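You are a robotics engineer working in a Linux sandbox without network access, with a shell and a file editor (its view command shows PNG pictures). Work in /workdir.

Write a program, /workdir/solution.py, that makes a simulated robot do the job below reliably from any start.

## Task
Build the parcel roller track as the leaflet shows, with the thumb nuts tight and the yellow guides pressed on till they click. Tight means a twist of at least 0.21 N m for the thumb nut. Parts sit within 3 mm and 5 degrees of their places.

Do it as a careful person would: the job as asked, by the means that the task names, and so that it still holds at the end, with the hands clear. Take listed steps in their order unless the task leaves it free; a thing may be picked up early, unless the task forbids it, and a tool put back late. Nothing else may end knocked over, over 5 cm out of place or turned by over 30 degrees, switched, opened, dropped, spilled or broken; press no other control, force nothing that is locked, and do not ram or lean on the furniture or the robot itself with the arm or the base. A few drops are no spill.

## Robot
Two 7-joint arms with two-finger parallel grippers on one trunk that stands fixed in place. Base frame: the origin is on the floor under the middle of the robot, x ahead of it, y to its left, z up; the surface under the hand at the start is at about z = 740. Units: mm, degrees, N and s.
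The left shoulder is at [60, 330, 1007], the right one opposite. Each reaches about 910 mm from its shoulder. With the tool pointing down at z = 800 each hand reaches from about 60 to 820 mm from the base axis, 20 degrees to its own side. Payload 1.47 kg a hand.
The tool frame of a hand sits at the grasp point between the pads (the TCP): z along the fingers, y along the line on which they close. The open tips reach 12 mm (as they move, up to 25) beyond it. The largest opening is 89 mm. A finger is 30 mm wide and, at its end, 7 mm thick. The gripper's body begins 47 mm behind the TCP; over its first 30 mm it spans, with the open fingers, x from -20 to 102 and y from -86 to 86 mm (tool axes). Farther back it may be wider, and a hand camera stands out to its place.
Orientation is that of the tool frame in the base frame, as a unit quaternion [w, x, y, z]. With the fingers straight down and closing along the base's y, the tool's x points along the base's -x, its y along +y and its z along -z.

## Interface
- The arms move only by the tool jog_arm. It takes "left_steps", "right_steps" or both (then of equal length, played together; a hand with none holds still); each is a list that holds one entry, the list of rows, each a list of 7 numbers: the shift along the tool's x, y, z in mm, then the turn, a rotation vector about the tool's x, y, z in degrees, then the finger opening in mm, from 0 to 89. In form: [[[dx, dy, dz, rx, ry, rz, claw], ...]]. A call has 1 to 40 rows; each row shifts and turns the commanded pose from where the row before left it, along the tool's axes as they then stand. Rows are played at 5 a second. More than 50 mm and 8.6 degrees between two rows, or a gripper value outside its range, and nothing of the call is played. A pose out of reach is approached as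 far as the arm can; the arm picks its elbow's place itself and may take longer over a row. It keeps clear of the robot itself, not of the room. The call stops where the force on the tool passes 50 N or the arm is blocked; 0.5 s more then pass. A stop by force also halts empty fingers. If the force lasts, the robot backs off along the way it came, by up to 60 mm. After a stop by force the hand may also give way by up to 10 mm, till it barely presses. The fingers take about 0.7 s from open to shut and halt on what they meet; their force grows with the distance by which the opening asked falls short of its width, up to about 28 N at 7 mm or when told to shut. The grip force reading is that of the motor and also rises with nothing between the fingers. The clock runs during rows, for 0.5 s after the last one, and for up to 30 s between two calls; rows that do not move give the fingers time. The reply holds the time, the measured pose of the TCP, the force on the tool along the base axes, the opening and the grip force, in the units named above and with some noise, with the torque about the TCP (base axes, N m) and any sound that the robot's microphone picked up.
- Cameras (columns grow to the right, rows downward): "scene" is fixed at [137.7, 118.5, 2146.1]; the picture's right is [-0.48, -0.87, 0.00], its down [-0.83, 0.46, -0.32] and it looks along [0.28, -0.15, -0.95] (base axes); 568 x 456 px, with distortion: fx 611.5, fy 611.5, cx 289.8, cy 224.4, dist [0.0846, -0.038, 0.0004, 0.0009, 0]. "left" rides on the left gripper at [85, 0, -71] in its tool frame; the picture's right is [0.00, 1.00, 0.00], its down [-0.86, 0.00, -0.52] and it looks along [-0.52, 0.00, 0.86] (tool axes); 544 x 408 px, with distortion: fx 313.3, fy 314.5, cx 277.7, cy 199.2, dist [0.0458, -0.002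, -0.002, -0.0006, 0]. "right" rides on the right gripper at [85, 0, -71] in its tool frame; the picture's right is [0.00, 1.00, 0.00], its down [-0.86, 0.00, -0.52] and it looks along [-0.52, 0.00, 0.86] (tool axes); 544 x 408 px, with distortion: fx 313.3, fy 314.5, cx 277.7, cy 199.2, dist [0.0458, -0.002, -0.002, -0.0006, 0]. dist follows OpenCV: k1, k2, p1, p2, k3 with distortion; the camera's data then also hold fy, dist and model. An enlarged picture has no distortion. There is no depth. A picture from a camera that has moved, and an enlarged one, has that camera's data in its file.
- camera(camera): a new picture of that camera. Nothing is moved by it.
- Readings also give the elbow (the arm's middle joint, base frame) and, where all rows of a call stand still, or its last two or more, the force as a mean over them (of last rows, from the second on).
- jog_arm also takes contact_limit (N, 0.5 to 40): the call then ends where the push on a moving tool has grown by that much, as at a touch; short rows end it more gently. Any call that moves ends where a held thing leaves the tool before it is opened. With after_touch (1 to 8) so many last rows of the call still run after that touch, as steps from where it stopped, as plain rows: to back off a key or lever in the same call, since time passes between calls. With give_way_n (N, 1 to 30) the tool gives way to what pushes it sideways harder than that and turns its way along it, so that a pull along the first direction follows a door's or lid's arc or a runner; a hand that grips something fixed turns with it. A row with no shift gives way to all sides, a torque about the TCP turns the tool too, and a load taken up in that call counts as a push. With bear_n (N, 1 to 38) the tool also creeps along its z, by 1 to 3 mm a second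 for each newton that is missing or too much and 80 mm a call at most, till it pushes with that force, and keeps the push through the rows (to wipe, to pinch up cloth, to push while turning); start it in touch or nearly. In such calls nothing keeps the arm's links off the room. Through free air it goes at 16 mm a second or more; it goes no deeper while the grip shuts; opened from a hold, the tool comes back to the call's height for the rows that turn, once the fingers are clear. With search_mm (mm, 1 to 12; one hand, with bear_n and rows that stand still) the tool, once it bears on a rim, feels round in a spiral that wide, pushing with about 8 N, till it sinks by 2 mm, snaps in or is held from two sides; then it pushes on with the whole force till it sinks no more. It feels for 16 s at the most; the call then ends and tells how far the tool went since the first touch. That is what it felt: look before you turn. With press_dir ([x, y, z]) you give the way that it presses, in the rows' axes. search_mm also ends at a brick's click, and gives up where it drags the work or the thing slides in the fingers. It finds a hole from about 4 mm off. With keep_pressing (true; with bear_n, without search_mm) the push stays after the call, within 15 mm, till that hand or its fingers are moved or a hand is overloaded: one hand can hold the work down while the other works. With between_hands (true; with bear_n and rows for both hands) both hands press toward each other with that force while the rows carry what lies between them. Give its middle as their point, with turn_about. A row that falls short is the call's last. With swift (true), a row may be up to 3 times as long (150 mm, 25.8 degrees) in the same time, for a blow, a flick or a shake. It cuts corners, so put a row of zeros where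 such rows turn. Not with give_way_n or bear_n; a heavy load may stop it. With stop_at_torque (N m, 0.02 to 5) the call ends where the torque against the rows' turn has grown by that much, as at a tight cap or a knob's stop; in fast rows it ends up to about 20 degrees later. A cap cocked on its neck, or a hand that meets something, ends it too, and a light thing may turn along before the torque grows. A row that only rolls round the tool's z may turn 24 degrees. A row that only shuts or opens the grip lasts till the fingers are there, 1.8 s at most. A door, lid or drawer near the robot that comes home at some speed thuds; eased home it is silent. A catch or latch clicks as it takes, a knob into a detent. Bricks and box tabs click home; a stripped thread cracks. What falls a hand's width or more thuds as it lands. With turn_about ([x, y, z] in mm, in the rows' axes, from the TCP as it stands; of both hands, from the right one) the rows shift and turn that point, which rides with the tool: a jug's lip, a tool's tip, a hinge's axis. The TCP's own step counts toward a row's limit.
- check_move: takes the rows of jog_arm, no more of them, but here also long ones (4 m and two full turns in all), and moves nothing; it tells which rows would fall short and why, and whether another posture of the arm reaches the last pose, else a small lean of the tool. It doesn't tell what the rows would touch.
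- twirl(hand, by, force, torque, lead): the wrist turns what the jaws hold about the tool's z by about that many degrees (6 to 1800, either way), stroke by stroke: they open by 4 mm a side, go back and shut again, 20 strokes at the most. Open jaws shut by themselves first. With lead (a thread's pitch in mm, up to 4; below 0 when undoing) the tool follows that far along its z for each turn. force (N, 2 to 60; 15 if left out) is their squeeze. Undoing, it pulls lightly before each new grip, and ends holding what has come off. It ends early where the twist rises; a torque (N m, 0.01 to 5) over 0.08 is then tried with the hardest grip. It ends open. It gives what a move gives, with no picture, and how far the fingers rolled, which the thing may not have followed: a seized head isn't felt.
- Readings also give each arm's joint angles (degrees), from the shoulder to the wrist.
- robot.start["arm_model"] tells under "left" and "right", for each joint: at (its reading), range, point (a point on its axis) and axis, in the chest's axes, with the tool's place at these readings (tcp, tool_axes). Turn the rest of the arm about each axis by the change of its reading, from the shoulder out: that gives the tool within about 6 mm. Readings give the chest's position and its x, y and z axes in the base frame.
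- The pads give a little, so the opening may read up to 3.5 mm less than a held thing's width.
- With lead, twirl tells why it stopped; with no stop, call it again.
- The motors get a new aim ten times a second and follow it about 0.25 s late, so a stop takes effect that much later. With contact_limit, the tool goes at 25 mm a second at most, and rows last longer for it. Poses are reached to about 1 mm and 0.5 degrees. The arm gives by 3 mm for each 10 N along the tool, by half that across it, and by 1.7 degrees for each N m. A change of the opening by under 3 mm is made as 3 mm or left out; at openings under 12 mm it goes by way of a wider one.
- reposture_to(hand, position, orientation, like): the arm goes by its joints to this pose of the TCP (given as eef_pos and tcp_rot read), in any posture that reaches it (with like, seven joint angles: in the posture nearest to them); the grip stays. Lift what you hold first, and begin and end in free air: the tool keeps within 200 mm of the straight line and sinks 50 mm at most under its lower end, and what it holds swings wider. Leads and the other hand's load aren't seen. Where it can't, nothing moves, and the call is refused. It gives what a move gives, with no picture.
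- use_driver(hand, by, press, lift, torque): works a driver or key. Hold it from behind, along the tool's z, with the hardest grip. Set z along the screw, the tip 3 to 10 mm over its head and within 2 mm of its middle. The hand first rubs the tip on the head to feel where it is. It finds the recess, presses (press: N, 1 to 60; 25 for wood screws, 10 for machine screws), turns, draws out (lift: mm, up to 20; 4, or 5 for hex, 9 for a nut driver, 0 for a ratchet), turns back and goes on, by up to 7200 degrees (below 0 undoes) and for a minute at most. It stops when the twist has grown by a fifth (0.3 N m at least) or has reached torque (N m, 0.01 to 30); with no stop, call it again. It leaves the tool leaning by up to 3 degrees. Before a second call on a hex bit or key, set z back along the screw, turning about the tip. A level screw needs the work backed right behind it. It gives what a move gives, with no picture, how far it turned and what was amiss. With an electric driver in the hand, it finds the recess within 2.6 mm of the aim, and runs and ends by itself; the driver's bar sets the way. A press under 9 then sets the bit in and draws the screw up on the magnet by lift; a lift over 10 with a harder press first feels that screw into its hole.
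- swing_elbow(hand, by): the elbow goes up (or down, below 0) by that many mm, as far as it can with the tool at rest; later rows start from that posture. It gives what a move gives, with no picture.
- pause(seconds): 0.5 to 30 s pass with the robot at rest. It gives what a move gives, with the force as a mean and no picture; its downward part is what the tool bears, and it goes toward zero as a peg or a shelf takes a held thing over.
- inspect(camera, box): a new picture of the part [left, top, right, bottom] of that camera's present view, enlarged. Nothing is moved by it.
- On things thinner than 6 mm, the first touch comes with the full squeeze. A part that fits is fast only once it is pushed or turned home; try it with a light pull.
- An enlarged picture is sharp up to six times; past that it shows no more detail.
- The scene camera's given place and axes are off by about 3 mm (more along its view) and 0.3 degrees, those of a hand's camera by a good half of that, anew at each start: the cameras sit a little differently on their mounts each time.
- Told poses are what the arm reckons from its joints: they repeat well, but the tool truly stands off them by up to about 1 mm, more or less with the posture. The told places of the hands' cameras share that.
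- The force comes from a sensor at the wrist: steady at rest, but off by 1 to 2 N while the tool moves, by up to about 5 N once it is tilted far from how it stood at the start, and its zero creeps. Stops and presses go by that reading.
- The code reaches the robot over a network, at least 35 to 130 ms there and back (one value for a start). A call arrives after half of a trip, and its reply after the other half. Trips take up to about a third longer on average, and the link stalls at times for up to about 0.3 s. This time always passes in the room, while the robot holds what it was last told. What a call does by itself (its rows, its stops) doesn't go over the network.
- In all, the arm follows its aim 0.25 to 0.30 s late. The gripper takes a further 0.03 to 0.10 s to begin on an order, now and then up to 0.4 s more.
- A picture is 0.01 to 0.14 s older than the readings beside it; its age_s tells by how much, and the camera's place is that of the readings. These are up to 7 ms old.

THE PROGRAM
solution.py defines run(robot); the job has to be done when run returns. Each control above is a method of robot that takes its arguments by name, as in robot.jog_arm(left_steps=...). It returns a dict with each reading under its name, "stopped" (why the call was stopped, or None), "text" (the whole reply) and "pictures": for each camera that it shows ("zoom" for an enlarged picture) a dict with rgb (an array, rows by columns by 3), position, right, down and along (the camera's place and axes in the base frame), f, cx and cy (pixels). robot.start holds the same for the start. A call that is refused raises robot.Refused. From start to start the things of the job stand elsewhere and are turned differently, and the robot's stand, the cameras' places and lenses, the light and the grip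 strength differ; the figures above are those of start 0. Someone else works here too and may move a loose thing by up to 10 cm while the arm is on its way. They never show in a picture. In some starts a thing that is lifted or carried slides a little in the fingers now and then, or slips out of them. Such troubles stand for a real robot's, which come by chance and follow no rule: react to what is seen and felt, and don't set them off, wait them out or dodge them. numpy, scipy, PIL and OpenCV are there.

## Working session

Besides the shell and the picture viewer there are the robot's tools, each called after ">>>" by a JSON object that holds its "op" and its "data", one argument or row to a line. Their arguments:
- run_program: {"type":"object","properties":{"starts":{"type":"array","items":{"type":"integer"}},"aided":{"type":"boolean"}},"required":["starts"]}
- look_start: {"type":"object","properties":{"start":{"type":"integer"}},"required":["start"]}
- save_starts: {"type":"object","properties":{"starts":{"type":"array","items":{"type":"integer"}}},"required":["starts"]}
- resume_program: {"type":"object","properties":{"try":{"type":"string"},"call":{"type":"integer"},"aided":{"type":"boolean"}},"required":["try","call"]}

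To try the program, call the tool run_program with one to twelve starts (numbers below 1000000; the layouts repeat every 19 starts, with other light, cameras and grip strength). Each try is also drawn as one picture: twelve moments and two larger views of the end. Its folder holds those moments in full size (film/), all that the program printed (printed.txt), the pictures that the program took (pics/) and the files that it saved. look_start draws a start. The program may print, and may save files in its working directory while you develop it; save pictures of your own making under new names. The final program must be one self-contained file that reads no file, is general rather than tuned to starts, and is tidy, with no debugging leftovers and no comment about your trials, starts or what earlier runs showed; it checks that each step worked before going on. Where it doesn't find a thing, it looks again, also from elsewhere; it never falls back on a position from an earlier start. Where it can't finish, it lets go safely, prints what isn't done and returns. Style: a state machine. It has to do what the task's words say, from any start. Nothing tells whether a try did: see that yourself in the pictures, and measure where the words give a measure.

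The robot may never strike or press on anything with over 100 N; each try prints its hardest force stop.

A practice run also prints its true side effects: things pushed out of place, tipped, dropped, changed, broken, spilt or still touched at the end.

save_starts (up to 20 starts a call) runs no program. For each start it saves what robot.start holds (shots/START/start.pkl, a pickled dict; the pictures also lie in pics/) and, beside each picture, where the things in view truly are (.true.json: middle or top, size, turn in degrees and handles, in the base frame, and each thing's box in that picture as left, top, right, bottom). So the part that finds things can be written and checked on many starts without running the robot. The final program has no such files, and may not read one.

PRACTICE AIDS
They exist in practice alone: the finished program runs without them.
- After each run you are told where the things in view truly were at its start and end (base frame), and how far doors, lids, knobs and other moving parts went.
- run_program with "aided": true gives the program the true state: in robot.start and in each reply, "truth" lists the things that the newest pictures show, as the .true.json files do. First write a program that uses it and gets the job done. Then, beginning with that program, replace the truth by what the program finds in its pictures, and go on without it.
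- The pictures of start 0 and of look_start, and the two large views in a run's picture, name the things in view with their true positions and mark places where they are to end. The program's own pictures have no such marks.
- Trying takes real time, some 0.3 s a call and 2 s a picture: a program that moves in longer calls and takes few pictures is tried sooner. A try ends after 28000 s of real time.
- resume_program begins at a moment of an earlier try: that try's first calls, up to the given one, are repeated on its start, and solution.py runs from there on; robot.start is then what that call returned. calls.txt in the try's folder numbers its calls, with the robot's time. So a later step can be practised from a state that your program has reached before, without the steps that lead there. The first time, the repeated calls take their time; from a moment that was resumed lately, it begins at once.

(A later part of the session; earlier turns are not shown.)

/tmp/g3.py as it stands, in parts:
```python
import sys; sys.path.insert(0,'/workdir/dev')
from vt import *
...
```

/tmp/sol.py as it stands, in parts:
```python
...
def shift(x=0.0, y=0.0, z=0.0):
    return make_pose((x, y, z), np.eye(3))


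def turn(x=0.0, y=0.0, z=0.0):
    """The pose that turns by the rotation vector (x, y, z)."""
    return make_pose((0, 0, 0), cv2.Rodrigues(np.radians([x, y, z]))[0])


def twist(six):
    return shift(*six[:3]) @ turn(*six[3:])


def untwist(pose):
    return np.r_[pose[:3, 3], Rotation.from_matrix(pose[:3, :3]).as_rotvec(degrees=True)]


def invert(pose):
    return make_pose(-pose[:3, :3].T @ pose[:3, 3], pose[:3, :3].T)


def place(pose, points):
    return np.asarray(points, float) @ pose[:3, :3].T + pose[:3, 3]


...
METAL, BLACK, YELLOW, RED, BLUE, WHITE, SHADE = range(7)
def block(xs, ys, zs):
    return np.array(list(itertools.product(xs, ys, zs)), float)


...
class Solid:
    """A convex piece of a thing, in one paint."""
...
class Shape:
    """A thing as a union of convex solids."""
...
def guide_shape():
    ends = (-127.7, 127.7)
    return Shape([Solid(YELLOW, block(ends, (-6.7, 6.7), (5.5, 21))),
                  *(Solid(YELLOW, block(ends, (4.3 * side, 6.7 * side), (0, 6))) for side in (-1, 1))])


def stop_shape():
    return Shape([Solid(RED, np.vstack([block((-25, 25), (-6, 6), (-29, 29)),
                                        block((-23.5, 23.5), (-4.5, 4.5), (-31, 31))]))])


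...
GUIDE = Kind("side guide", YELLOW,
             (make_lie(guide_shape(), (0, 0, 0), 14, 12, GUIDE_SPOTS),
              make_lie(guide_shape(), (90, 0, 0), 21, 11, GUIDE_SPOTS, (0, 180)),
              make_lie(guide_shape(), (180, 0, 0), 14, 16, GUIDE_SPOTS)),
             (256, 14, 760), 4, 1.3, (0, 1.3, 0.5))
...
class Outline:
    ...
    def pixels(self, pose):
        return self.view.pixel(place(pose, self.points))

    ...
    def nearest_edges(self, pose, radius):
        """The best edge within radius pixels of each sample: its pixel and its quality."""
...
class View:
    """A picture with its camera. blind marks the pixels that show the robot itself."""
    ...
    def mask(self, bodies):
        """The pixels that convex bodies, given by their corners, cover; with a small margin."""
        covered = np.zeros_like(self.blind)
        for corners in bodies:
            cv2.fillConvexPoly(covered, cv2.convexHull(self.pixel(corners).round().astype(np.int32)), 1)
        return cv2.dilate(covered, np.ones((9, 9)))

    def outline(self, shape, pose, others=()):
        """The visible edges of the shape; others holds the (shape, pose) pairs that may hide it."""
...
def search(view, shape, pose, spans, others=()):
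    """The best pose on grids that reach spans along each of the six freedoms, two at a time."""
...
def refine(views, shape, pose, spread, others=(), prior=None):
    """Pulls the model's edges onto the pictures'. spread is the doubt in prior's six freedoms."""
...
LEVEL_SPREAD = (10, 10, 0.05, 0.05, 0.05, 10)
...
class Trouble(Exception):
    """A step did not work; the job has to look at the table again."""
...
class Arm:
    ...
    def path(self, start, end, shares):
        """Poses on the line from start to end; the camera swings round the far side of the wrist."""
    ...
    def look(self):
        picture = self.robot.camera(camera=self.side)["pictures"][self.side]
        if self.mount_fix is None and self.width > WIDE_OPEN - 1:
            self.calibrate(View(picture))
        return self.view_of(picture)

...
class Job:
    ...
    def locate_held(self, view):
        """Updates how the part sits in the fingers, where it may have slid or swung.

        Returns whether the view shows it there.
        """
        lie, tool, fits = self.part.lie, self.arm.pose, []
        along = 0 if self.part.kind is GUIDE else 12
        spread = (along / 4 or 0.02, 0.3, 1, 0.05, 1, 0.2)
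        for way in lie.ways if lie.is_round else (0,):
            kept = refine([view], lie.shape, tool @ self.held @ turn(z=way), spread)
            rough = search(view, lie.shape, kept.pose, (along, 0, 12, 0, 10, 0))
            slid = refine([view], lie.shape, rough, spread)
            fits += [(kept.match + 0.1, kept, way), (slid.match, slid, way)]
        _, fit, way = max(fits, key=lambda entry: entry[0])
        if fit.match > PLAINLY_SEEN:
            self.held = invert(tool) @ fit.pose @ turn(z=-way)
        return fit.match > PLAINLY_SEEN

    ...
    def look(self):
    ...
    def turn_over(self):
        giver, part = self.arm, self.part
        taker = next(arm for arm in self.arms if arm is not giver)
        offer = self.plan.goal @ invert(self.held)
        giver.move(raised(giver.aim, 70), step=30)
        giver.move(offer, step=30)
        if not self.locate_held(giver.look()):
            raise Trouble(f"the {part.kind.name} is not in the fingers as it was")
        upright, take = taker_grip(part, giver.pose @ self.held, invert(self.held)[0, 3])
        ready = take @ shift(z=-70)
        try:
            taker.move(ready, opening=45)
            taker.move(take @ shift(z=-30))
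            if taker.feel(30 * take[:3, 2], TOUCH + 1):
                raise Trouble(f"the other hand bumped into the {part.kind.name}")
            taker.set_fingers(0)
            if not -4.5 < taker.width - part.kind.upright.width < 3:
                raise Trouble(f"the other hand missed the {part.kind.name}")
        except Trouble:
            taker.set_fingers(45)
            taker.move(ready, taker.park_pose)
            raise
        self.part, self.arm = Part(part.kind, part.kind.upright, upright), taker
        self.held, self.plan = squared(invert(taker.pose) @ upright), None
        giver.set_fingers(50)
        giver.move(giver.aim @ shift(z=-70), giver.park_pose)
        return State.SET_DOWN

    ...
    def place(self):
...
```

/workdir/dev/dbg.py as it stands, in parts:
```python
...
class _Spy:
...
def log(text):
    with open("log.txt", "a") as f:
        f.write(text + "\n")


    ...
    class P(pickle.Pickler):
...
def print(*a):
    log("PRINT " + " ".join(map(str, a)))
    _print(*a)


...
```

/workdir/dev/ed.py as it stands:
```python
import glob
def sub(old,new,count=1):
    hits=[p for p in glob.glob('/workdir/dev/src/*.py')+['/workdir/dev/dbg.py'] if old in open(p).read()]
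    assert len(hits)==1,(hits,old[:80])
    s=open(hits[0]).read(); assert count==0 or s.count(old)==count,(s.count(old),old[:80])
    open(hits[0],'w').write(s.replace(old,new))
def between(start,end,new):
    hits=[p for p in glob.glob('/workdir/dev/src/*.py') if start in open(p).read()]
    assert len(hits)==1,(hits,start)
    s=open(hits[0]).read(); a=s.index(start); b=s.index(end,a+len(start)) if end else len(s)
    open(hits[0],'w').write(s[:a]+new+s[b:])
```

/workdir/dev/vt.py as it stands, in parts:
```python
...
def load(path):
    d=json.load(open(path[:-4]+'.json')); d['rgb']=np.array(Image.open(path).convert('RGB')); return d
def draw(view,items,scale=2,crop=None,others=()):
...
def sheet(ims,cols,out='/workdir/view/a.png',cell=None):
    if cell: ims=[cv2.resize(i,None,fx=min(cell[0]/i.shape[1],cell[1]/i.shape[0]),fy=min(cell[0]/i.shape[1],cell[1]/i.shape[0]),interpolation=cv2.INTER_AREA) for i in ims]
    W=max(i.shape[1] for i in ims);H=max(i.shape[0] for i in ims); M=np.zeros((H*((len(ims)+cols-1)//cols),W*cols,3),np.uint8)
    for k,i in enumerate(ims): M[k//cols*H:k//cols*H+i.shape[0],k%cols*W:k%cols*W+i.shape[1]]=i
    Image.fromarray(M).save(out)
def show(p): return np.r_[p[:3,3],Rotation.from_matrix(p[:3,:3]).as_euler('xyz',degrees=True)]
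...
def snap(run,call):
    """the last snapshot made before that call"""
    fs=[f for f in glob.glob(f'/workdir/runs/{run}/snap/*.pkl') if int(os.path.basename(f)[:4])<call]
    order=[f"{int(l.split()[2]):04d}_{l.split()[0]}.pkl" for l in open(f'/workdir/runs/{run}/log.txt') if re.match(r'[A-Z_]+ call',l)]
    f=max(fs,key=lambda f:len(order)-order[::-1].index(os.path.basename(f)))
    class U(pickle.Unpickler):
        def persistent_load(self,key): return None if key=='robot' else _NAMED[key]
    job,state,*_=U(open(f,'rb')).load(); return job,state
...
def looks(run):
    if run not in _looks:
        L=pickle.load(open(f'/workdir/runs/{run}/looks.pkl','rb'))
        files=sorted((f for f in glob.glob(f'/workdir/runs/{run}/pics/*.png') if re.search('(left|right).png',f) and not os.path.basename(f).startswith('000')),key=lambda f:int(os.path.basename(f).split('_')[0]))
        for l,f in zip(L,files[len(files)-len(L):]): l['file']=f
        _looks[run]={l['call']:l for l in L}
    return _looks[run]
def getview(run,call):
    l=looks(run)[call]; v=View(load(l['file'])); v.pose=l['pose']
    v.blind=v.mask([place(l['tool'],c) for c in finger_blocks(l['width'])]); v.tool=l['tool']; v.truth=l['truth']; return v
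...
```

View /workdir/view/a.png

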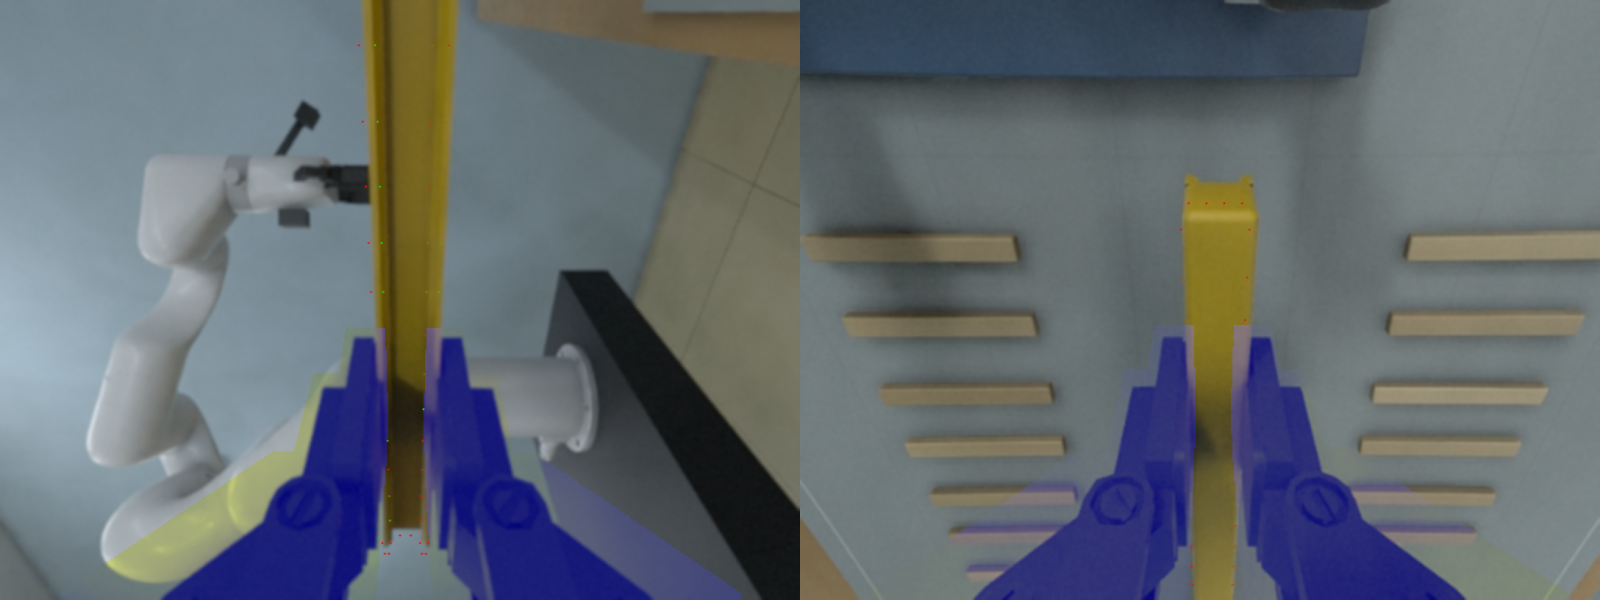

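```bash
cd /workdir; cat > /tmp/e2.py <<'P'
import sys; sys.path.insert(0,'/workdir/dev')
from ed import *
sub('''        along = 0 if self.part.kind is GUIDE else 12
''','''        featureless = self.part.kind is GUIDE and abs(invert(self.held)[0, 3]) < 45     # no end in view
        along = 0 if featureless else 12
''')
sub('(along, 0, 12, 0, 10, 0))','(along, 1.5, 12, 0, 10, 0))')
P
python /tmp/e2.py; python /tmp/g3.py 019_start11 | grep -v "LOOK\|CHECK"; cat /tmp/h3.py; python /tmp/h3.py 019_start9 019_start1 2>&1 | tail -40
```

```text
019_start11 255 APPROACH 0.64 [ 0.   -0.36 -0.    0.    0.   -0.01]
019_start11 260 PLACE True 0.64 [ 0.   -0.08 -0.08  0.    0.07 -0.03]
019_start11 279 APPROACH 0.37 [ 0.   -1.12  0.   -0.    0.   -0.09]
019_start11 285 TURN_OVER False 0.12 [0. 0. 0. 0. 0. 0.]
019_start11 293 SET_DOWN True 0.44 [ 0.88 -0.53 -6.82 -0.   -5.89 -0.13]
019_start11 301 APPROACH 0.73 [ 0.   -0.47  0.   -0.   -0.    0.06]
019_start11 306 PLACE True 0.59 [ 0.   -0.39  0.23  0.   -0.21 -0.15]
import sys,time; sys.path.insert(0,'/workdir/dev')
from vt import *
import sol
F=[]; old=sol.refine
def rf(*a,**k):
    r=old(*a,**k); F.append(r); return r
sol.refine=rf
for run in sys.argv[1:]:
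  for call,l in looks(run).items():
    job,state=snap(run,call)
    if job.held is None: continue
    v=getview(run,call); T=v.tool; q=Rotation.from_matrix(T[:3,:3]).as_quat()
    job.arm.reading={**job.arm.reading,job.arm.side+'_eef_pos':T[:3,3],job.arm.side+'_tcp_rot':[q[3],*q[:3]]}
    b=job.held; F.clear(); t=time.time(); ok=job.locate_held(v)
    print(call,job.part.kind.name,ok,[round(f.match,2) for f in F],untwist(invert(b)@job.held).round(1),round(time.time()-t,2))
82 thumb nut True [0.78, 0.8, 0.3, 0.33] [ 0.5 -0.2  0.6  0.   0.3 -0. ] 0.1
96 thumb nut True [0.42, 0.47, 0.63, 0.66] [ 0.5  0.   0.2 -0.1  0.2  0. ] 0.1
115 roller True [0.53, 0.56] [ 0.4 -0.4  0.  -0.  -0.4 -0.1] 0.09
119 roller True [0.59, 0.59] [ 0.5 -0.2  0.  -0.  -0.3 -0.1] 0.07
133 roller True [0.66, 0.66] [-0.1 -0.1  0.5 -0.  -0.1 -0.2] 0.1
148 roller True [0.62, 0.62] [ 0.7 -0.5  0.4 -0.   0.2 -0.1] 0.09
165 roller True [0.61, 0.61] [ 0.3  0.4  0.7 -0.  -0.   0.1] 0.09
180 roller True [0.64, 0.64] [ 0.3 -0.3  0.3 -0.  -0.  -0.1] 0.09
207 roller True [0.65, 0.65] [-0.3 -0.4  0.5 -0.  -0.1 -0.2] 0.09
221 roller True [0.65, 0.66] [ 0.4 -0.6  0.4 -0.  -0.1 -0.1] 0.09
238 side guide True [0.66, 0.61] [ 0.  -0.  -0.2  0.   0.2 -0. ] 0.06
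261 side guide True [0.61, 0.62] [ 0.   0.3 -0.2 -0.   0.3  0. ] 0.05
68 rail True [0.7, 0.71] [-0.7  0.5 -0.8 -0.   0.6  0.1] 0.08
72 rail True [0.72, 0.73] [-0.7 -0.  -0.8 -0.   0.6  0.1] 0.08
76 rail True [0.69, 0.72] [-0.6  0.2 -0.8 -0.   0.7  0.1] 0.08
80 rail True [0.7, 0.72] [-0.6 -0.  -0.8 -0.   0.7  0.2] 0.08
84 rail True [0.69, 0.72] [-0.5  0.2 -0.9 -0.   0.6  0.2] 0.08
88 rail True [0.67, 0.72] [-0.4  0.2 -0.9 -0.   0.7  0.1] 0.08
92 rail True [0.62, 0.7] [-0.7  0.1 -0.7 -0.   0.4  0.1] 0.08
96 rail True [0.64, 0.73] [-0.6  0.1 -0.6 -0.   0.5  0.1] 0.08
100 rail True [0.56, 0.73] [-0.6  0.4 -2.2 -0.   1.4  0.3] 0.11
104 rail True [0.58, 0.69] [-0.6  0.3 -0.9 -0.   1.   0.3] 0.11
108 rail True [0.56, 0.73] [-0.7  0.5 -2.5 -0.   1.7  0.2] 0.11
112 rail True [0.58, 0.75] [-0.7  0.2 -2.8 -0.   1.7  0.2] 0.1
116 rail True [0.59, 0.74] [-0.8  0.4 -2.7 -0.   1.9  0.3] 0.09
121 rail True [0.58, 0.58] [ 0.3  0.  -0.7  0.   0.2 -0.1] 0.09
135 rail True [0.47, 0.68] [-0.9 -0.3 -4.8  0.   3.   0.1] 0.09
139 rail True [0.55, 0.69] [-0.6 -0.5 -5.   0.   3.2  0. ] 0.09
143 rail True [0.46, 0.68] [-0.8 -0.4 -5.8 -0.   3.7 -0. ] 0.09
147 rail True [0.43, 0.66] [-0.9 -0.4 -5.4 -0.   3.6  0. ] 0.09
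151 rail True [0.4, 0.6] [-0.9 -0.4 -5.7 -0.   3.6 -0.1] 0.09
155 rail True [0.39, 0.63] [-0.9 -0.8 -6.2 -0.   4.  -0. ] 0.09
159 rail True [0.4, 0.61] [-1.  -0.7 -6.  -0.   4.  -0.1] 0.09
163 rail True [0.45, 0.67] [-0.8 -0.2 -6.6  0.   4.3 -0. ] 0.09
167 rail True [0.44, 0.67] [-1.1 -0.3 -6.7 -0.   4.3 -0.1] 0.1
171 rail True [0.41, 0.66] [-1.1 -0.8 -6.8 -0.   4.4 -0.1] 0.1
175 rail True [0.4, 0.62] [-0.8 -0.6 -6.9 -0.   4.5 -0.1] 0.1
179 rail True [0.4, 0.7] [-1.2 -0.8 -7.8 -0.   5.1 -0.1] 0.1
183 rail True [0.38, 0.43] [-0.6 -0.3 -0.6  0.  -0.4  0.1] 0.09
188 rail True [0.53, 0.7] [ 1.3  0.1 -2.3 -0.   1.5 -0. ] 0.09
```

View /workdir/view/a.png

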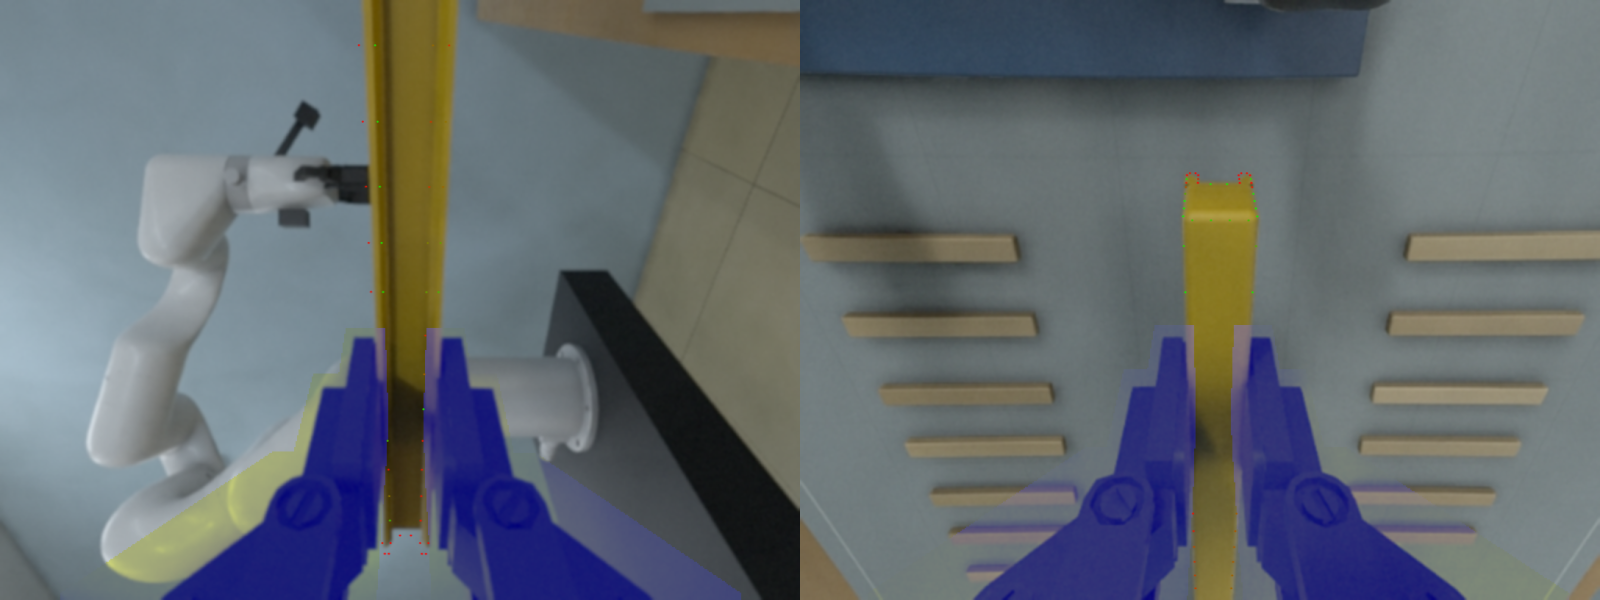

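```bash
cd /workdir; cat > /tmp/g4.py <<'P'
import sys; sys.path.insert(0,'/workdir/dev')
from vt import *
run,c='019_start11',285
job,state=snap(run,c); v=getview(run,c); sh=job.part.lie.shape; P=v.tool@job.held
print(show(invert(job.held)))
ims=[]
kept=refine([v],sh,P,(3,0.3,1,0.05,1,0.2)); print(kept.match,untwist(invert(P)@kept.pose))
for sp in ((12,1.5,12,0,10,0),(12,2,12,0,10,1)):
    r=search(v,sh,kept.pose,sp); f=refine([v],sh,r,(3,0.3,1,0.05,1,0.2)); print(f.match,untwist(invert(P)@r),untwist(invert(P)@f.pose))
    ims.append(draw(v,[(sh,f.pose)],3)[:,600:1100])
for d in ((3,0,0,0,0,0),(3,-1,0,0,0,0),(3,1,0,0,0,0)):
    f=refine([v],sh,P@twist(d),(3,1,2,2,2,1)); f=refine([v],sh,f.pose,(3,1,2,2,2,1)); print(f.match,untwist(invert(P)@f.pose))
ims.append(draw(v,[(sh,f.pose)],3)[:,600:1100])
sheet(ims,3)
P
python /tmp/g4.py
```

```text
[-74.46   0.    18.8  180.     0.02   0.  ]
0.12177216499275141 [ 0.01  0.02  0.02 -0.   -0.03  0.05]
0.29524148738285944 [ 4.01 -0.88 -3.18  0.   -2.7   0.05] [ 4.01 -0.92 -2.93  0.   -2.48 -0.03]
0.28271978536014675 [ 4.01 -0.98 -3.18  0.   -4.03 -0.2 ] [ 3.97 -1.09 -2.92  0.   -3.81 -0.26]
0.4043396102549001 [ 3.05 -0.65  0.06  0.42 -0.08  0.15]
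0.4005745048070451 [ 2.63 -0.86  0.2  -0.01 -0.3  -0.04]
0.20007176399501414 [ 3.31  0.38  0.27  0.41 -0.11 -0.12]
```

View /workdir/view/a.png

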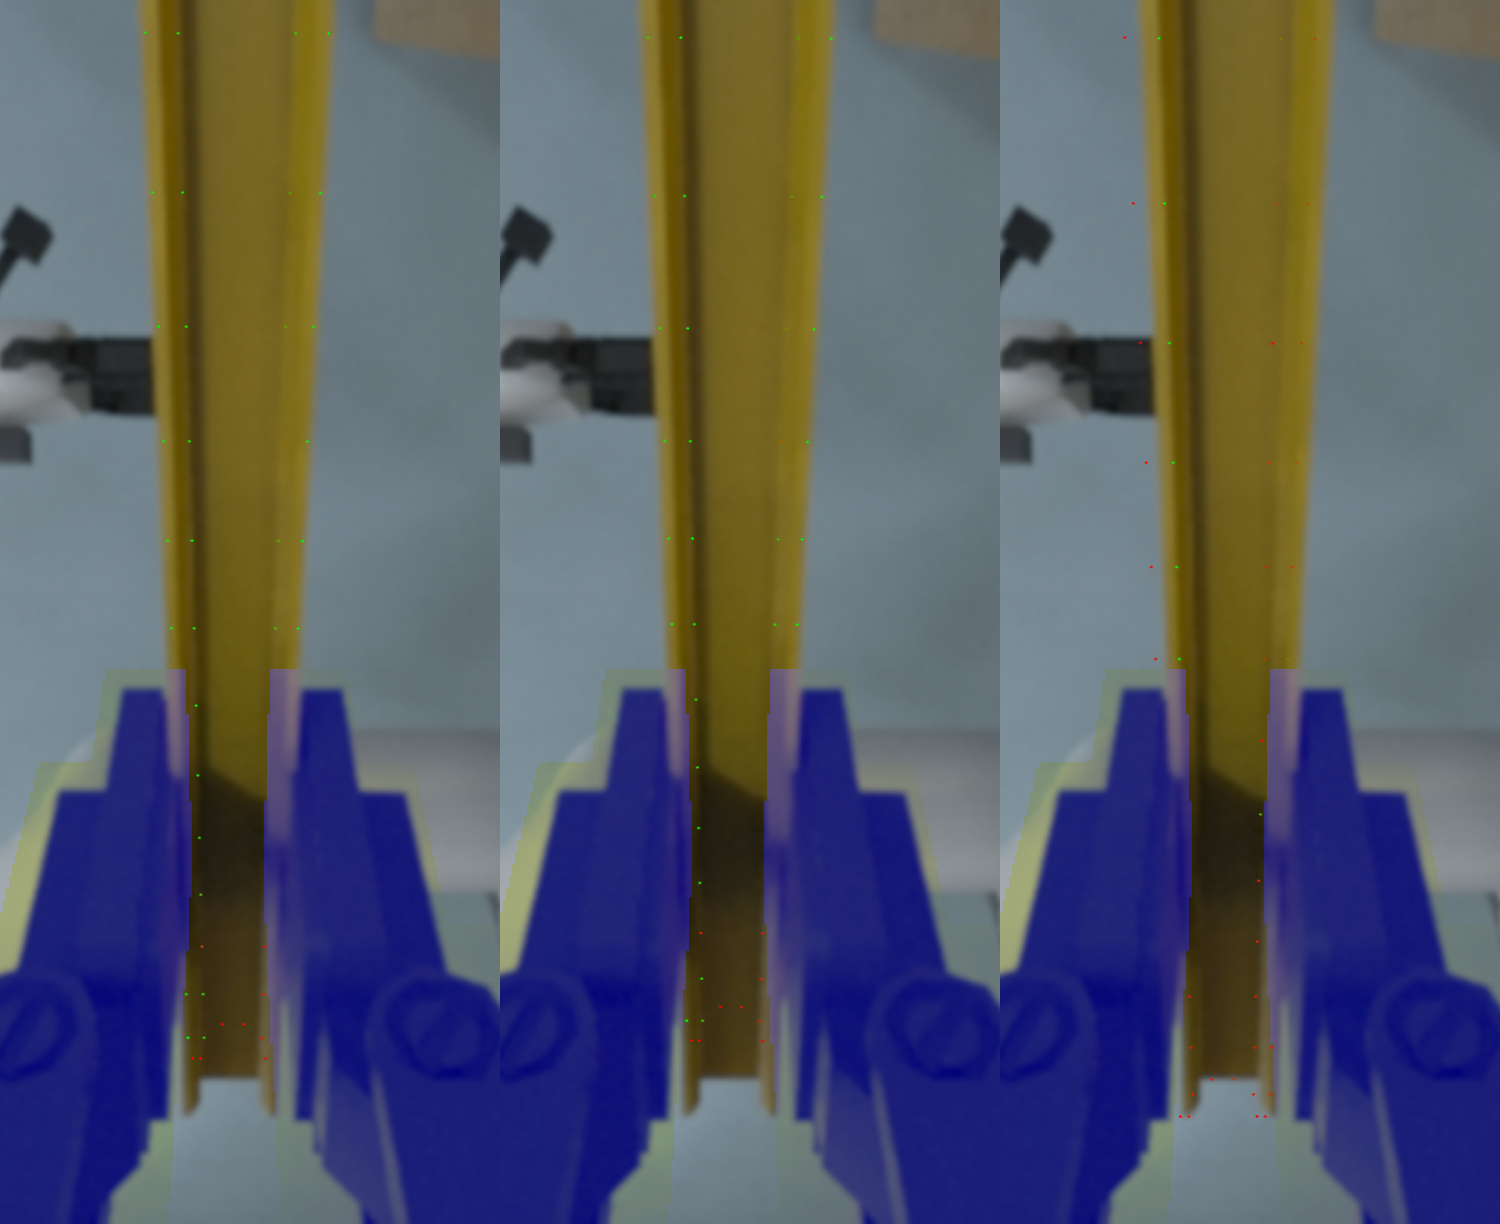

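```bash
cd /workdir; cat > /tmp/e3.py <<'P'
import sys; sys.path.insert(0,'/workdir/dev')
from ed import *
between('    ends = (-127.7, 127.7)','def stop_shape','''    """A bar with rounded shoulders, and under it the two lips that snap onto a rail."""
    def bar(profile):
        return Solid(YELLOW, [(x, y, z) for x in (-127.7, 127.7) for y, z in profile])

    shoulder = ((7, 5.5), (7, 19.8), (6.65, 20.65), (5.8, 21))
    lip = ((4.3, 6), (4.3, 0), (7, 0), (7, 6))
    return Shape([bar([(side * y, z) for side in (-1, 1) for y, z in shoulder]),
                  *(bar([(side * y, z) for y, z in lip]) for side in (-1, 1))])


''')
sub('''        if not self.locate_held(giver.look()):
            raise Trouble(f"the {part.kind.name} is not in the fingers as it was")
        upright''','''        if not self.locate_held(giver.look()) and not giver.grips:
            raise Trouble(f"the {part.kind.name} has left the fingers")
        upright''')
P
python /tmp/e3.py; python /tmp/g3.py 019_start11 019_start4 019_start9 | awk 'NR<24 || /PLACE/'; python /tmp/g4.py
```

```text
019_start11 253 LOOK 0.61 0 0 [ 707.97 -455.98  759.5     0.     -0.      9.53] [709.0, -456.0, 759.0] 0
019_start11 255 APPROACH 0.43 [-0.   -0.65 -0.    0.   -0.   -0.05]
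019_start11 260 PLACE True 0.38 [-0.    0.04 -0.15 -0.    0.15  0.02]
019_start11 265 CHECK 0.60 [0.7 0.7 0.3]
019_start11 277 LOOK 0.41 0 2 [ 702.01 -558.81  750.5    -0.      0.     -8.95] [705.0, -560.0, 750.0] 180
019_start11 279 APPROACH 0.36 [-0.   -1.08 -0.    0.   -0.    0.05]
019_start11 285 TURN_OVER True 0.43 [-2.27 -0.79 -6.58  0.    1.46  0.02]
019_start11 293 SET_DOWN True 0.42 [-0.73 -0.55 -8.35 -0.   -5.06 -0.17]
019_start11 299 LOOK 0.73 0 0 [634.88 255.27 759.5   -0.    -0.   -90.33] [635.0, 253.0, 759.0] 0
019_start11 301 APPROACH 0.65 [ 0.   -0.62 -0.    0.   -0.    0.02]
019_start11 306 PLACE True 0.55 [ 0.   -0.4  -0.29  0.    0.24 -0.17]
019_start11 311 CHECK 0.61 [0.7 1.1 0.6]
019_start11 329 CHECK 0.75 [0.6 0.7 0.6]
019_start11 347 CHECK 0.73 [0.5 0.7 0.6]
019_start11 365 CHECK 0.70 [0.6 0.7 0.6]
019_start4 206 LOOK 0.64 0 0 [ 583.97 -426.14  759.5    -0.      0.     -0.1 ] [585.0, -425.0, 759.0] 0
019_start4 208 APPROACH 0.28 [-0.    0.35 -0.   -0.    0.   -0.05]
019_start4 213 PLACE True 0.61 [-0.02  0.11 -4.92 -0.    1.42  0.02]
019_start4 218 CHECK 0.66 [0.3 1.  0.3]
019_start4 229 LOOK 0.76 1 1 [ 564.43 -542.94  747.      0.     -0.      3.35] [566.0, -543.0, 747.0] 90
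019_start4 231 APPROACH 0.62 [-0.03  0.16 -0.   -0.   -0.    0.03]
019_start4 249 LOOK 0.76 1 1 [ 566.44 -542.57  747.      0.     -0.      3.38] [566.0, -543.0, 747.0] 90
019_start4 251 APPROACH 0.59 [-0.01  0.02 -0.    0.   -0.   -0.01]
019_start9 238 PLACE True 0.56 [ 0.   -0.07 -0.54  0.    0.35  0.01]
019_start9 261 PLACE True 0.51 [ 0.    0.2  -0.45 -0.    0.57  0.01]
[-74.46   0.    18.8  180.     0.02   0.  ]
0.13621625911159485 [ 0.   -0.35  0.25  0.    0.01  0.06]
0.428744824774833 [-2.4  -0.65 -6.95  0.    1.34  0.06] [-2.27 -0.79 -6.58  0.    1.46  0.02]
0.43170995540184476 [ 6.4  -1.01 -4.55  0.    2.68 -0.19] [ 5.43 -1.   -4.62  0.    2.77 -0.16]
0.24681905882949484 [ 3.5  -0.07  0.94  0.   -0.35  0.51]
0.45959306360862945 [ 1.17 -0.88 -3.   -0.    0.75 -0.09]
0.1844052817785925 [ 2.73  0.44 -0.71  0.41  0.17 -0.2 ]
```

```bash
cd /workdir; cat > /tmp/e4.py <<'P'
import sys; sys.path.insert(0,'/workdir/dev')
from ed import *
between('    """A bar with rounded shoulders','def stop_shape','''    """A bar, and under it the two lips that snap onto a rail."""
    ends = (-127.7, 127.7)
    return Shape([Solid(YELLOW, block(ends, (-6.7, 6.7), (5.5, 21))),
                  *(Solid(YELLOW, block(ends, (4.3 * side, 6.7 * side), (0, 6))) for side in (-1, 1))])


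''')
P
python /tmp/e4.py; cat > /tmp/g5.py <<'P'
import sys; sys.path.insert(0,'/workdir/dev')
from vt import *
ims=[]
for run,c in (('019_start4',208),('019_start11',279),('019_start9',256)):
    job,state=snap(run,c); v=getview(run,c); part=job.part; shape=part.lie.shape
    rough=search(v,shape,part.pose,(0,5,0,0,0,2)); fit=refine([v],shape,rough,(0.1,*LEVEL_SPREAD[1:]))
    print(fit.match,show(fit.pose)); ims.append(draw(v,[(shape,fit.pose)],3)[:,600:1100])
    o=v.outline(shape,fit.pose); t,q=o.nearest_edges(fit.pose,3); print(((t-o.pixels(fit.pose))*o.normals).sum(1).round(1)); print(q.round(2))
sheet(ims,3)
P
python /tmp/g5.py
```

```text
0.34838575830932456 [ 583.97 -425.87  759.5    -0.      0.     -0.03]
[-0.2 -0.  -0.2 -0.1 -0.4 -0.2 -0.1 -0.1 -0.4 -0.4 -0.1 -0.1 -0.4  0.2 -0.1 -0.3  0.   0.2 -0.1 -0.3 -2.2 -2.  -2.  -2.2 -1.1 -1.  -0.6 -0.3 -0.8 -0.1 -0.1 -0.4 -0.1 -0.4 -0.  -0.3 -0.8 -0.2 -0.4
 -0.2 -0.1 -0.   0.  -0.1]
[0.13 0.24 0.24 0.35 0.35 0.28 0.26 0.3  0.43 0.51 0.66 0.57 0.83 0.8  0.83 0.79 0.84 0.78 0.81 0.8  0.13 0.35 0.39 0.05 0.18 0.28 0.13 0.17 0.15 0.09 0.09 0.27 0.11 0.27 0.41 0.45 0.34 0.65 0.84
 0.49 0.48 0.88 0.88 0.86]
0.36672915813025564 [ 701.81 -559.78  750.5    -0.      0.     -9.06]
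[ 1.5  1.4 -3.2 -3.2 -0.2 -0.3  0.4  0.2  0.2  0.4  0.5  0.4  0.8  0.5  0.7  0.7  0.7  0.3  1.1  0.9  0.7  0.7  1.1  0.5  0.6 -2.5  0.4  0.4  0.1  0.2 -3.2  0.6 -1.5 -1.8  1.   0.9 -2.1  0.8  0.6
  0.6  0.6  0.7  0.7  0.5  0.4 -2.5  0.2  0.6  0.9  0.6  0.2  0.6  0.7  0.2  0.6 -3.2  0.1  0.4]
[0.02 0.02 0.   0.   0.26 0.8  0.67 0.86 0.87 0.87 0.88 0.86 0.88 0.46 0.74 0.57 0.7  0.29 0.5  0.39 0.39 0.37 0.34 0.32 0.42 0.57 0.26 0.38 0.45 0.43 0.   0.   0.05 0.8  0.58 0.58 0.71 0.65 0.46
 0.66 0.74 0.74 0.78 0.83 0.81 0.04 0.58 0.68 0.58 0.58 0.56 0.5  0.43 0.37 0.37 0.8  0.32 0.51]
0.5342841371170561 [ 535.19 -474.64  759.5     0.     -0.      0.06]
[-0.4 -0.1 -0.1 -0.1 -0.2 -0.3 -0.3 -0.2 -0.1 -0.4 -0.4  0.  -0.1  0.4  0.1 -0.   0.1  0.2  0.   0.1 -0.8 -0.4 -0.6 -0.8 -0.5 -0.8 -0.7 -0.2 -0.  -0.1 -0.3 -0.1  0.3 -0.1 -0.5 -0.1 -0.4 -0.3 -0.1
 -0.   0.3 -0.3  0.3  0. ]
[0.23 0.42 0.38 0.29 0.26 0.46 0.38 0.34 0.29 0.42 0.45 0.73 0.62 0.35 0.82 0.78 0.8  0.77 0.79 0.8  0.04 0.26 0.24 0.04 0.11 0.37 0.26 0.12 0.15 0.08 0.17 0.09 0.16 0.32 0.28 0.36 0.44 0.64 0.83
 0.81 0.3  0.79 0.41 0.82]
```

View /workdir/view/a.png

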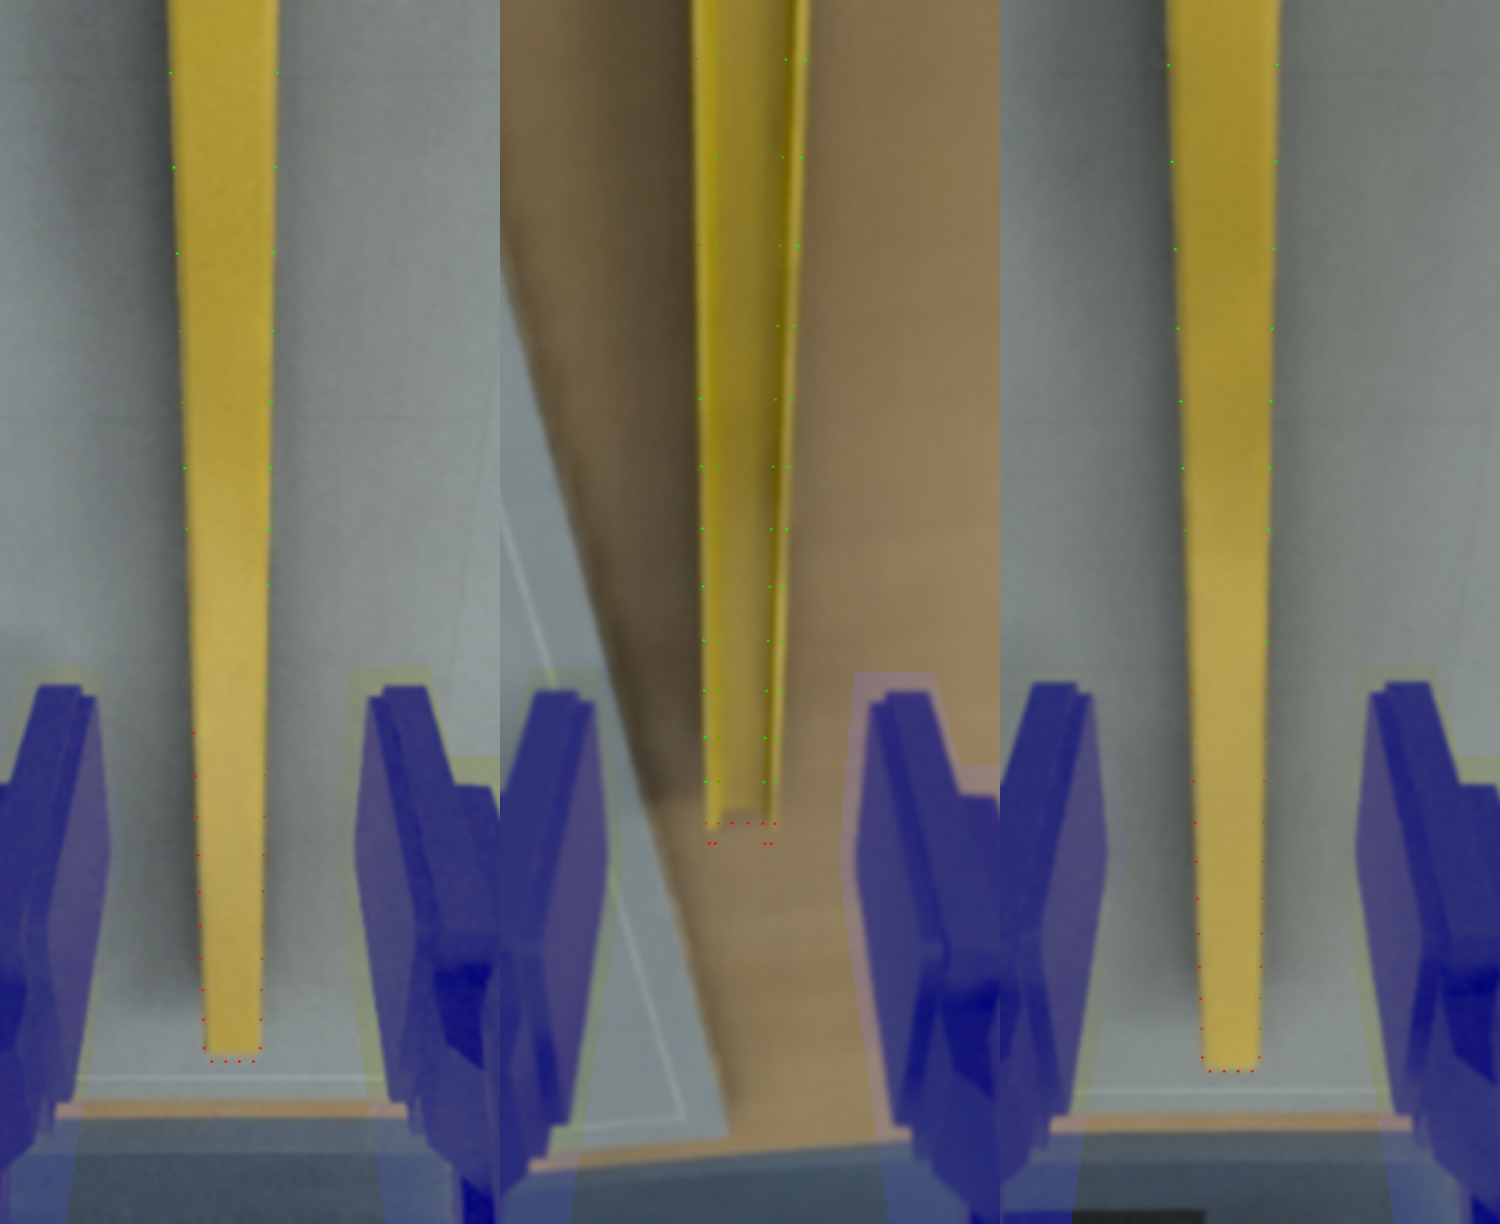

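```bash
cd /workdir; cat > /tmp/g6.py <<'P'
import sys; sys.path.insert(0,'/workdir/dev')
from vt import *
import matplotlib; matplotlib.use('Agg'); import matplotlib.pyplot as plt
A=[];B=[]
for run in ('019_start4','019_start11','019_start9','019_start1','018_start0','018_start3','017_start2'):
  for c,l in list(looks(run).items())[::2]:
    v=getview(run,c); m=np.zeros(v.blind.shape,np.uint8); big=m.copy()
    for t in v.truth:
        if 'guide' in t['name']:
            P=shift(*t['centre'])@turn(z=t['yaw']); pts=place(P,GUIDE.lies[1 if t['tilt']==90 else 0].shape.box)
            if (place(invert(v.pose),pts)[:,2]<5).any(): big[:]=1; continue
            big|=v.mask([pts])
    m=cv2.erode(big,np.ones((15,15)))&(1-v.blind); 
    if big.all(): continue
    big=cv2.dilate(big,np.ones((9,9)))
    r,g,b=np.moveaxis(np.log(v.rgb+3),2,0); wc=np.dstack([r-g+0.1,b-g])
    A.append(wc[m>0][::5]); B.append(wc[(big==0)&(v.blind==0)][::40])
A=np.vstack(A);B=np.vstack(B)
f,ax=plt.subplots(1,2,figsize=(14,7))
for a,d in zip(ax,(A,B)): a.hist2d(d[:,0],d[:,1],bins=100,range=[[-.2,1.2],[-2.5,0.2]],norm=matplotlib.colors.LogNorm()); a.grid()
plt.savefig('/workdir/view/a.png',dpi=80)
P
python /tmp/g6.py 2>&1 | tail -3
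```

```text
    import matplotlib; matplotlib.use('Agg'); import matplotlib.pyplot as plt
    ^^^^^^^^^^^^^^^^^
ModuleNotFoundError: No module named 'matplotlib'
```

View /workdir/view/a.png

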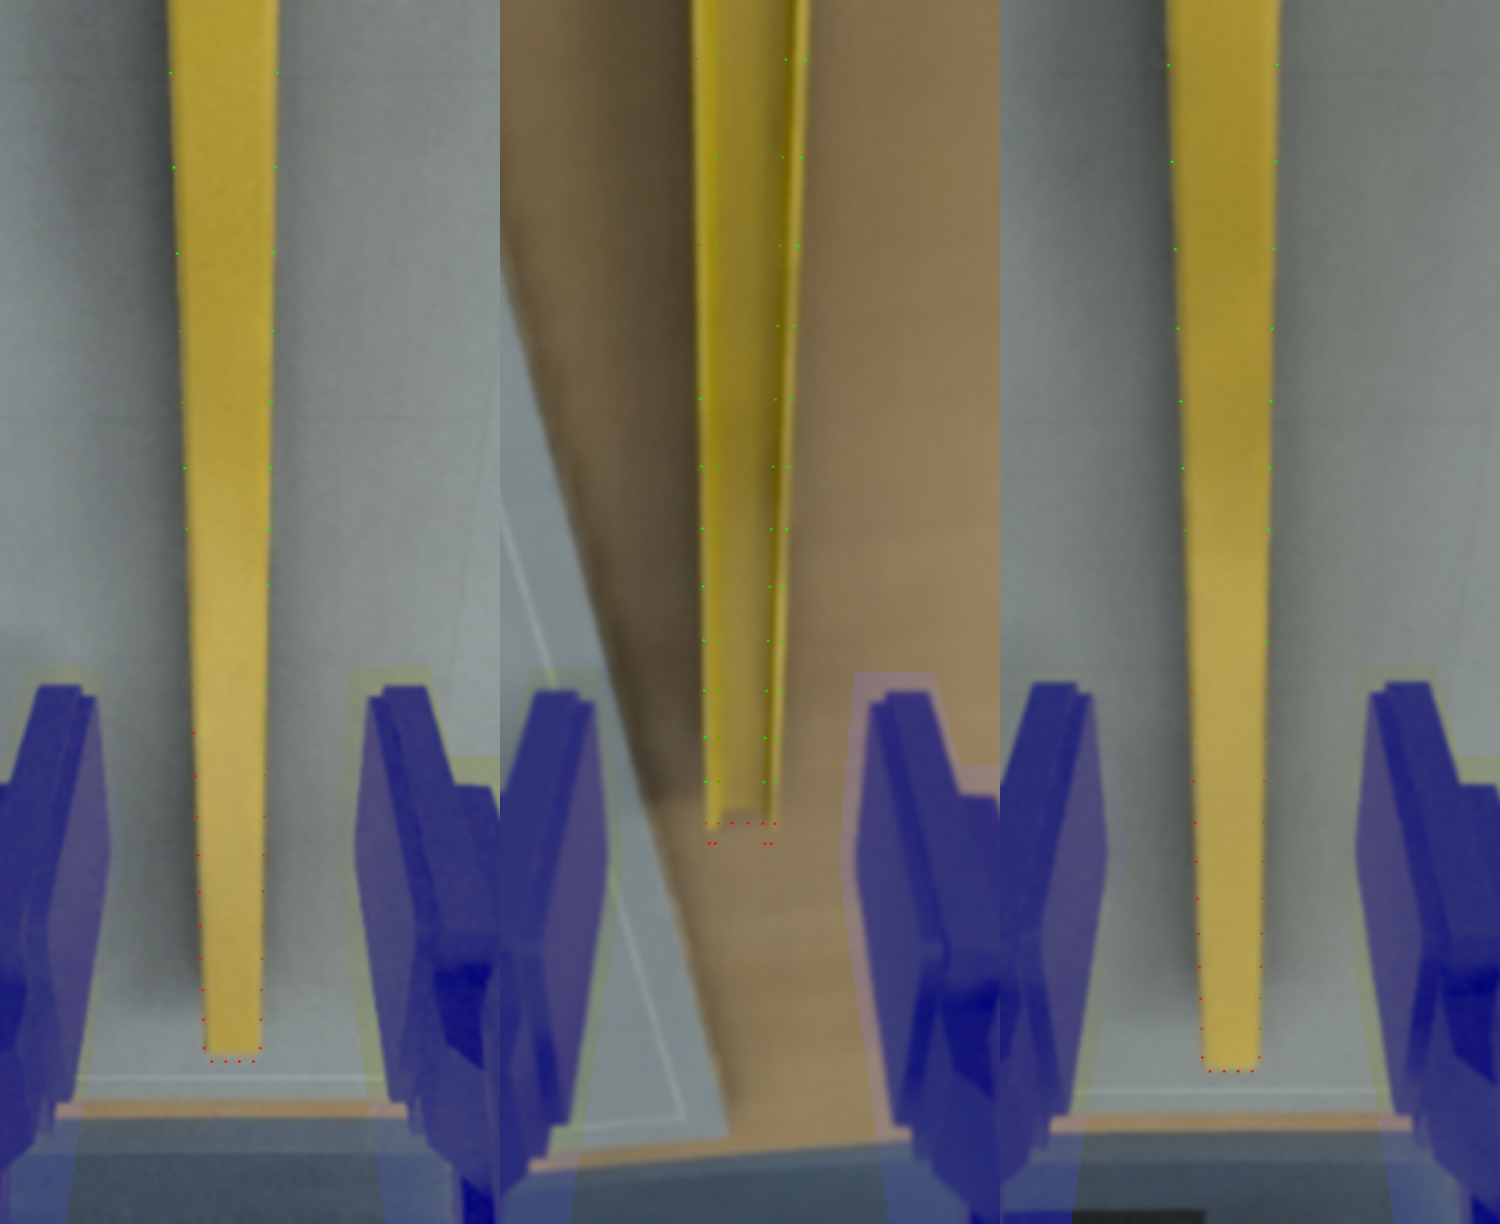

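```bash
cd /workdir; sed -i '/matplotlib; /d; /^f,ax/,$d' /tmp/g6.py; cat >> /tmp/g6.py <<'P'
ew=np.arange(0,1.01,0.1); ec=np.arange(-1.5,-0.29,0.1)
for d in (A,B):
    H=np.histogram2d(d[:,1].clip(-1.45),d[:,0],bins=[ec,ew])[0]/len(d)*1e4
    print('      ',*[f'{w:5.1f}' for w in ew[:-1]])
    for c,row in zip(ec,H): print(f'{c:5.1f} ',*[f'{x:5.0f}' for x in row])
P
python /tmp/g6.py
```

```text
         0.0   0.1   0.2   0.3   0.4   0.5   0.6   0.7   0.8   0.9
 -1.5      0     0   658   666    82     0     0     0     0     0
 -1.4      0     1  1278   501     0     0     0     0     0     0
 -1.3      0     8  1406   385     1     0     0     0     0     0
 -1.2      0    39  1152   160     2     0     0     0     0     0
 -1.1      0    75  1071    65     1     0     0     0     0     0
 -1.0      0    91   760    35     2     0     0     0     0     0
 -0.9      0    44   541    17     1     0     0     0     0     0
 -0.8      0    98   285     7     0     0     0     0     0     0
 -0.7      0    93   125     3     0     0     0     0     0     0
 -0.6      0    64    81     3     0     0     0     0     0     0
 -0.5      0    30    32     1     0     0     0     0     0     0
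 -0.4      1    22     5     0     0     0     0     0     0     0
         0.0   0.1   0.2   0.3   0.4   0.5   0.6   0.7   0.8   0.9
 -1.5      0     0     0     0     0     0     0     0     0     0
 -1.4      0     0     0     0     0     0     0     0     0     0
 -1.3      0     0     0     0     0     0     0     0     0     0
 -1.2      0     0     0     0     0     0     0     0     0     0
 -1.1      0     0     0     0     0     0     0     0     0     0
 -1.0      0     0     0     0     0     0     0     0     0     0
 -0.9      0     0     0     0     0     0     0     0     0     0
 -0.8      0     0     0     0     0     0     0     0     0     0
 -0.7      0     0     0     1     0     0     0     0     0     0
 -0.6      0     1    27   113     0     0     0     0     0     0
 -0.5      0     2   169   449     0     0     0     0     0     0
 -0.4      0    32   158    86     0     0     0     0     0     0
```

```bash
cd /workdir; cat > /tmp/g7.py <<'P'
import sys; sys.path.insert(0,'/workdir/dev')
from vt import *
o=[]
for s in range(38):
  for f in sorted(glob.glob(f'/workdir/shots/{s}/pics/*.png')):
    v=View(load(f)); r,g,b=np.moveaxis(np.log(v.rgb+3),2,0); w,c=r-g+0.1,b-g
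    y=cv2.dilate((c<-1.0).astype(np.uint8),np.ones((15,15)))
    m=(c<-0.3)&(w>0.15)&(y==0)
    if m.sum()>3000: o.append((np.percentile((w+c)[m],[2,50]).round(2).tolist(),round(float(np.percentile(c[m],2)),2),s,f[-9:]))
o.sort(); print(*o[:8],sep='\n'); print(len(o),sorted(x[1] for x in o)[:8])
P
python /tmp/g7.py
```

```text
([-0.41, -0.15], -0.67, 13, 'right.png')
([-0.37, -0.22], -0.69, 20, 'right.png')
([-0.36, -0.16], -0.56, 35, 'right.png')
([-0.3, -0.23], -0.58, 33, 'scene.png')
([-0.3, -0.21], -0.61, 37, '_left.png')
([-0.3, -0.14], -0.55, 3, 'right.png')
([-0.29, -0.2], -0.58, 26, 'scene.png')
([-0.28, -0.22], -0.52, 25, '_left.png')
114 [-0.69, -0.67, -0.63, -0.63, -0.62, -0.61, -0.61, -0.61]
```

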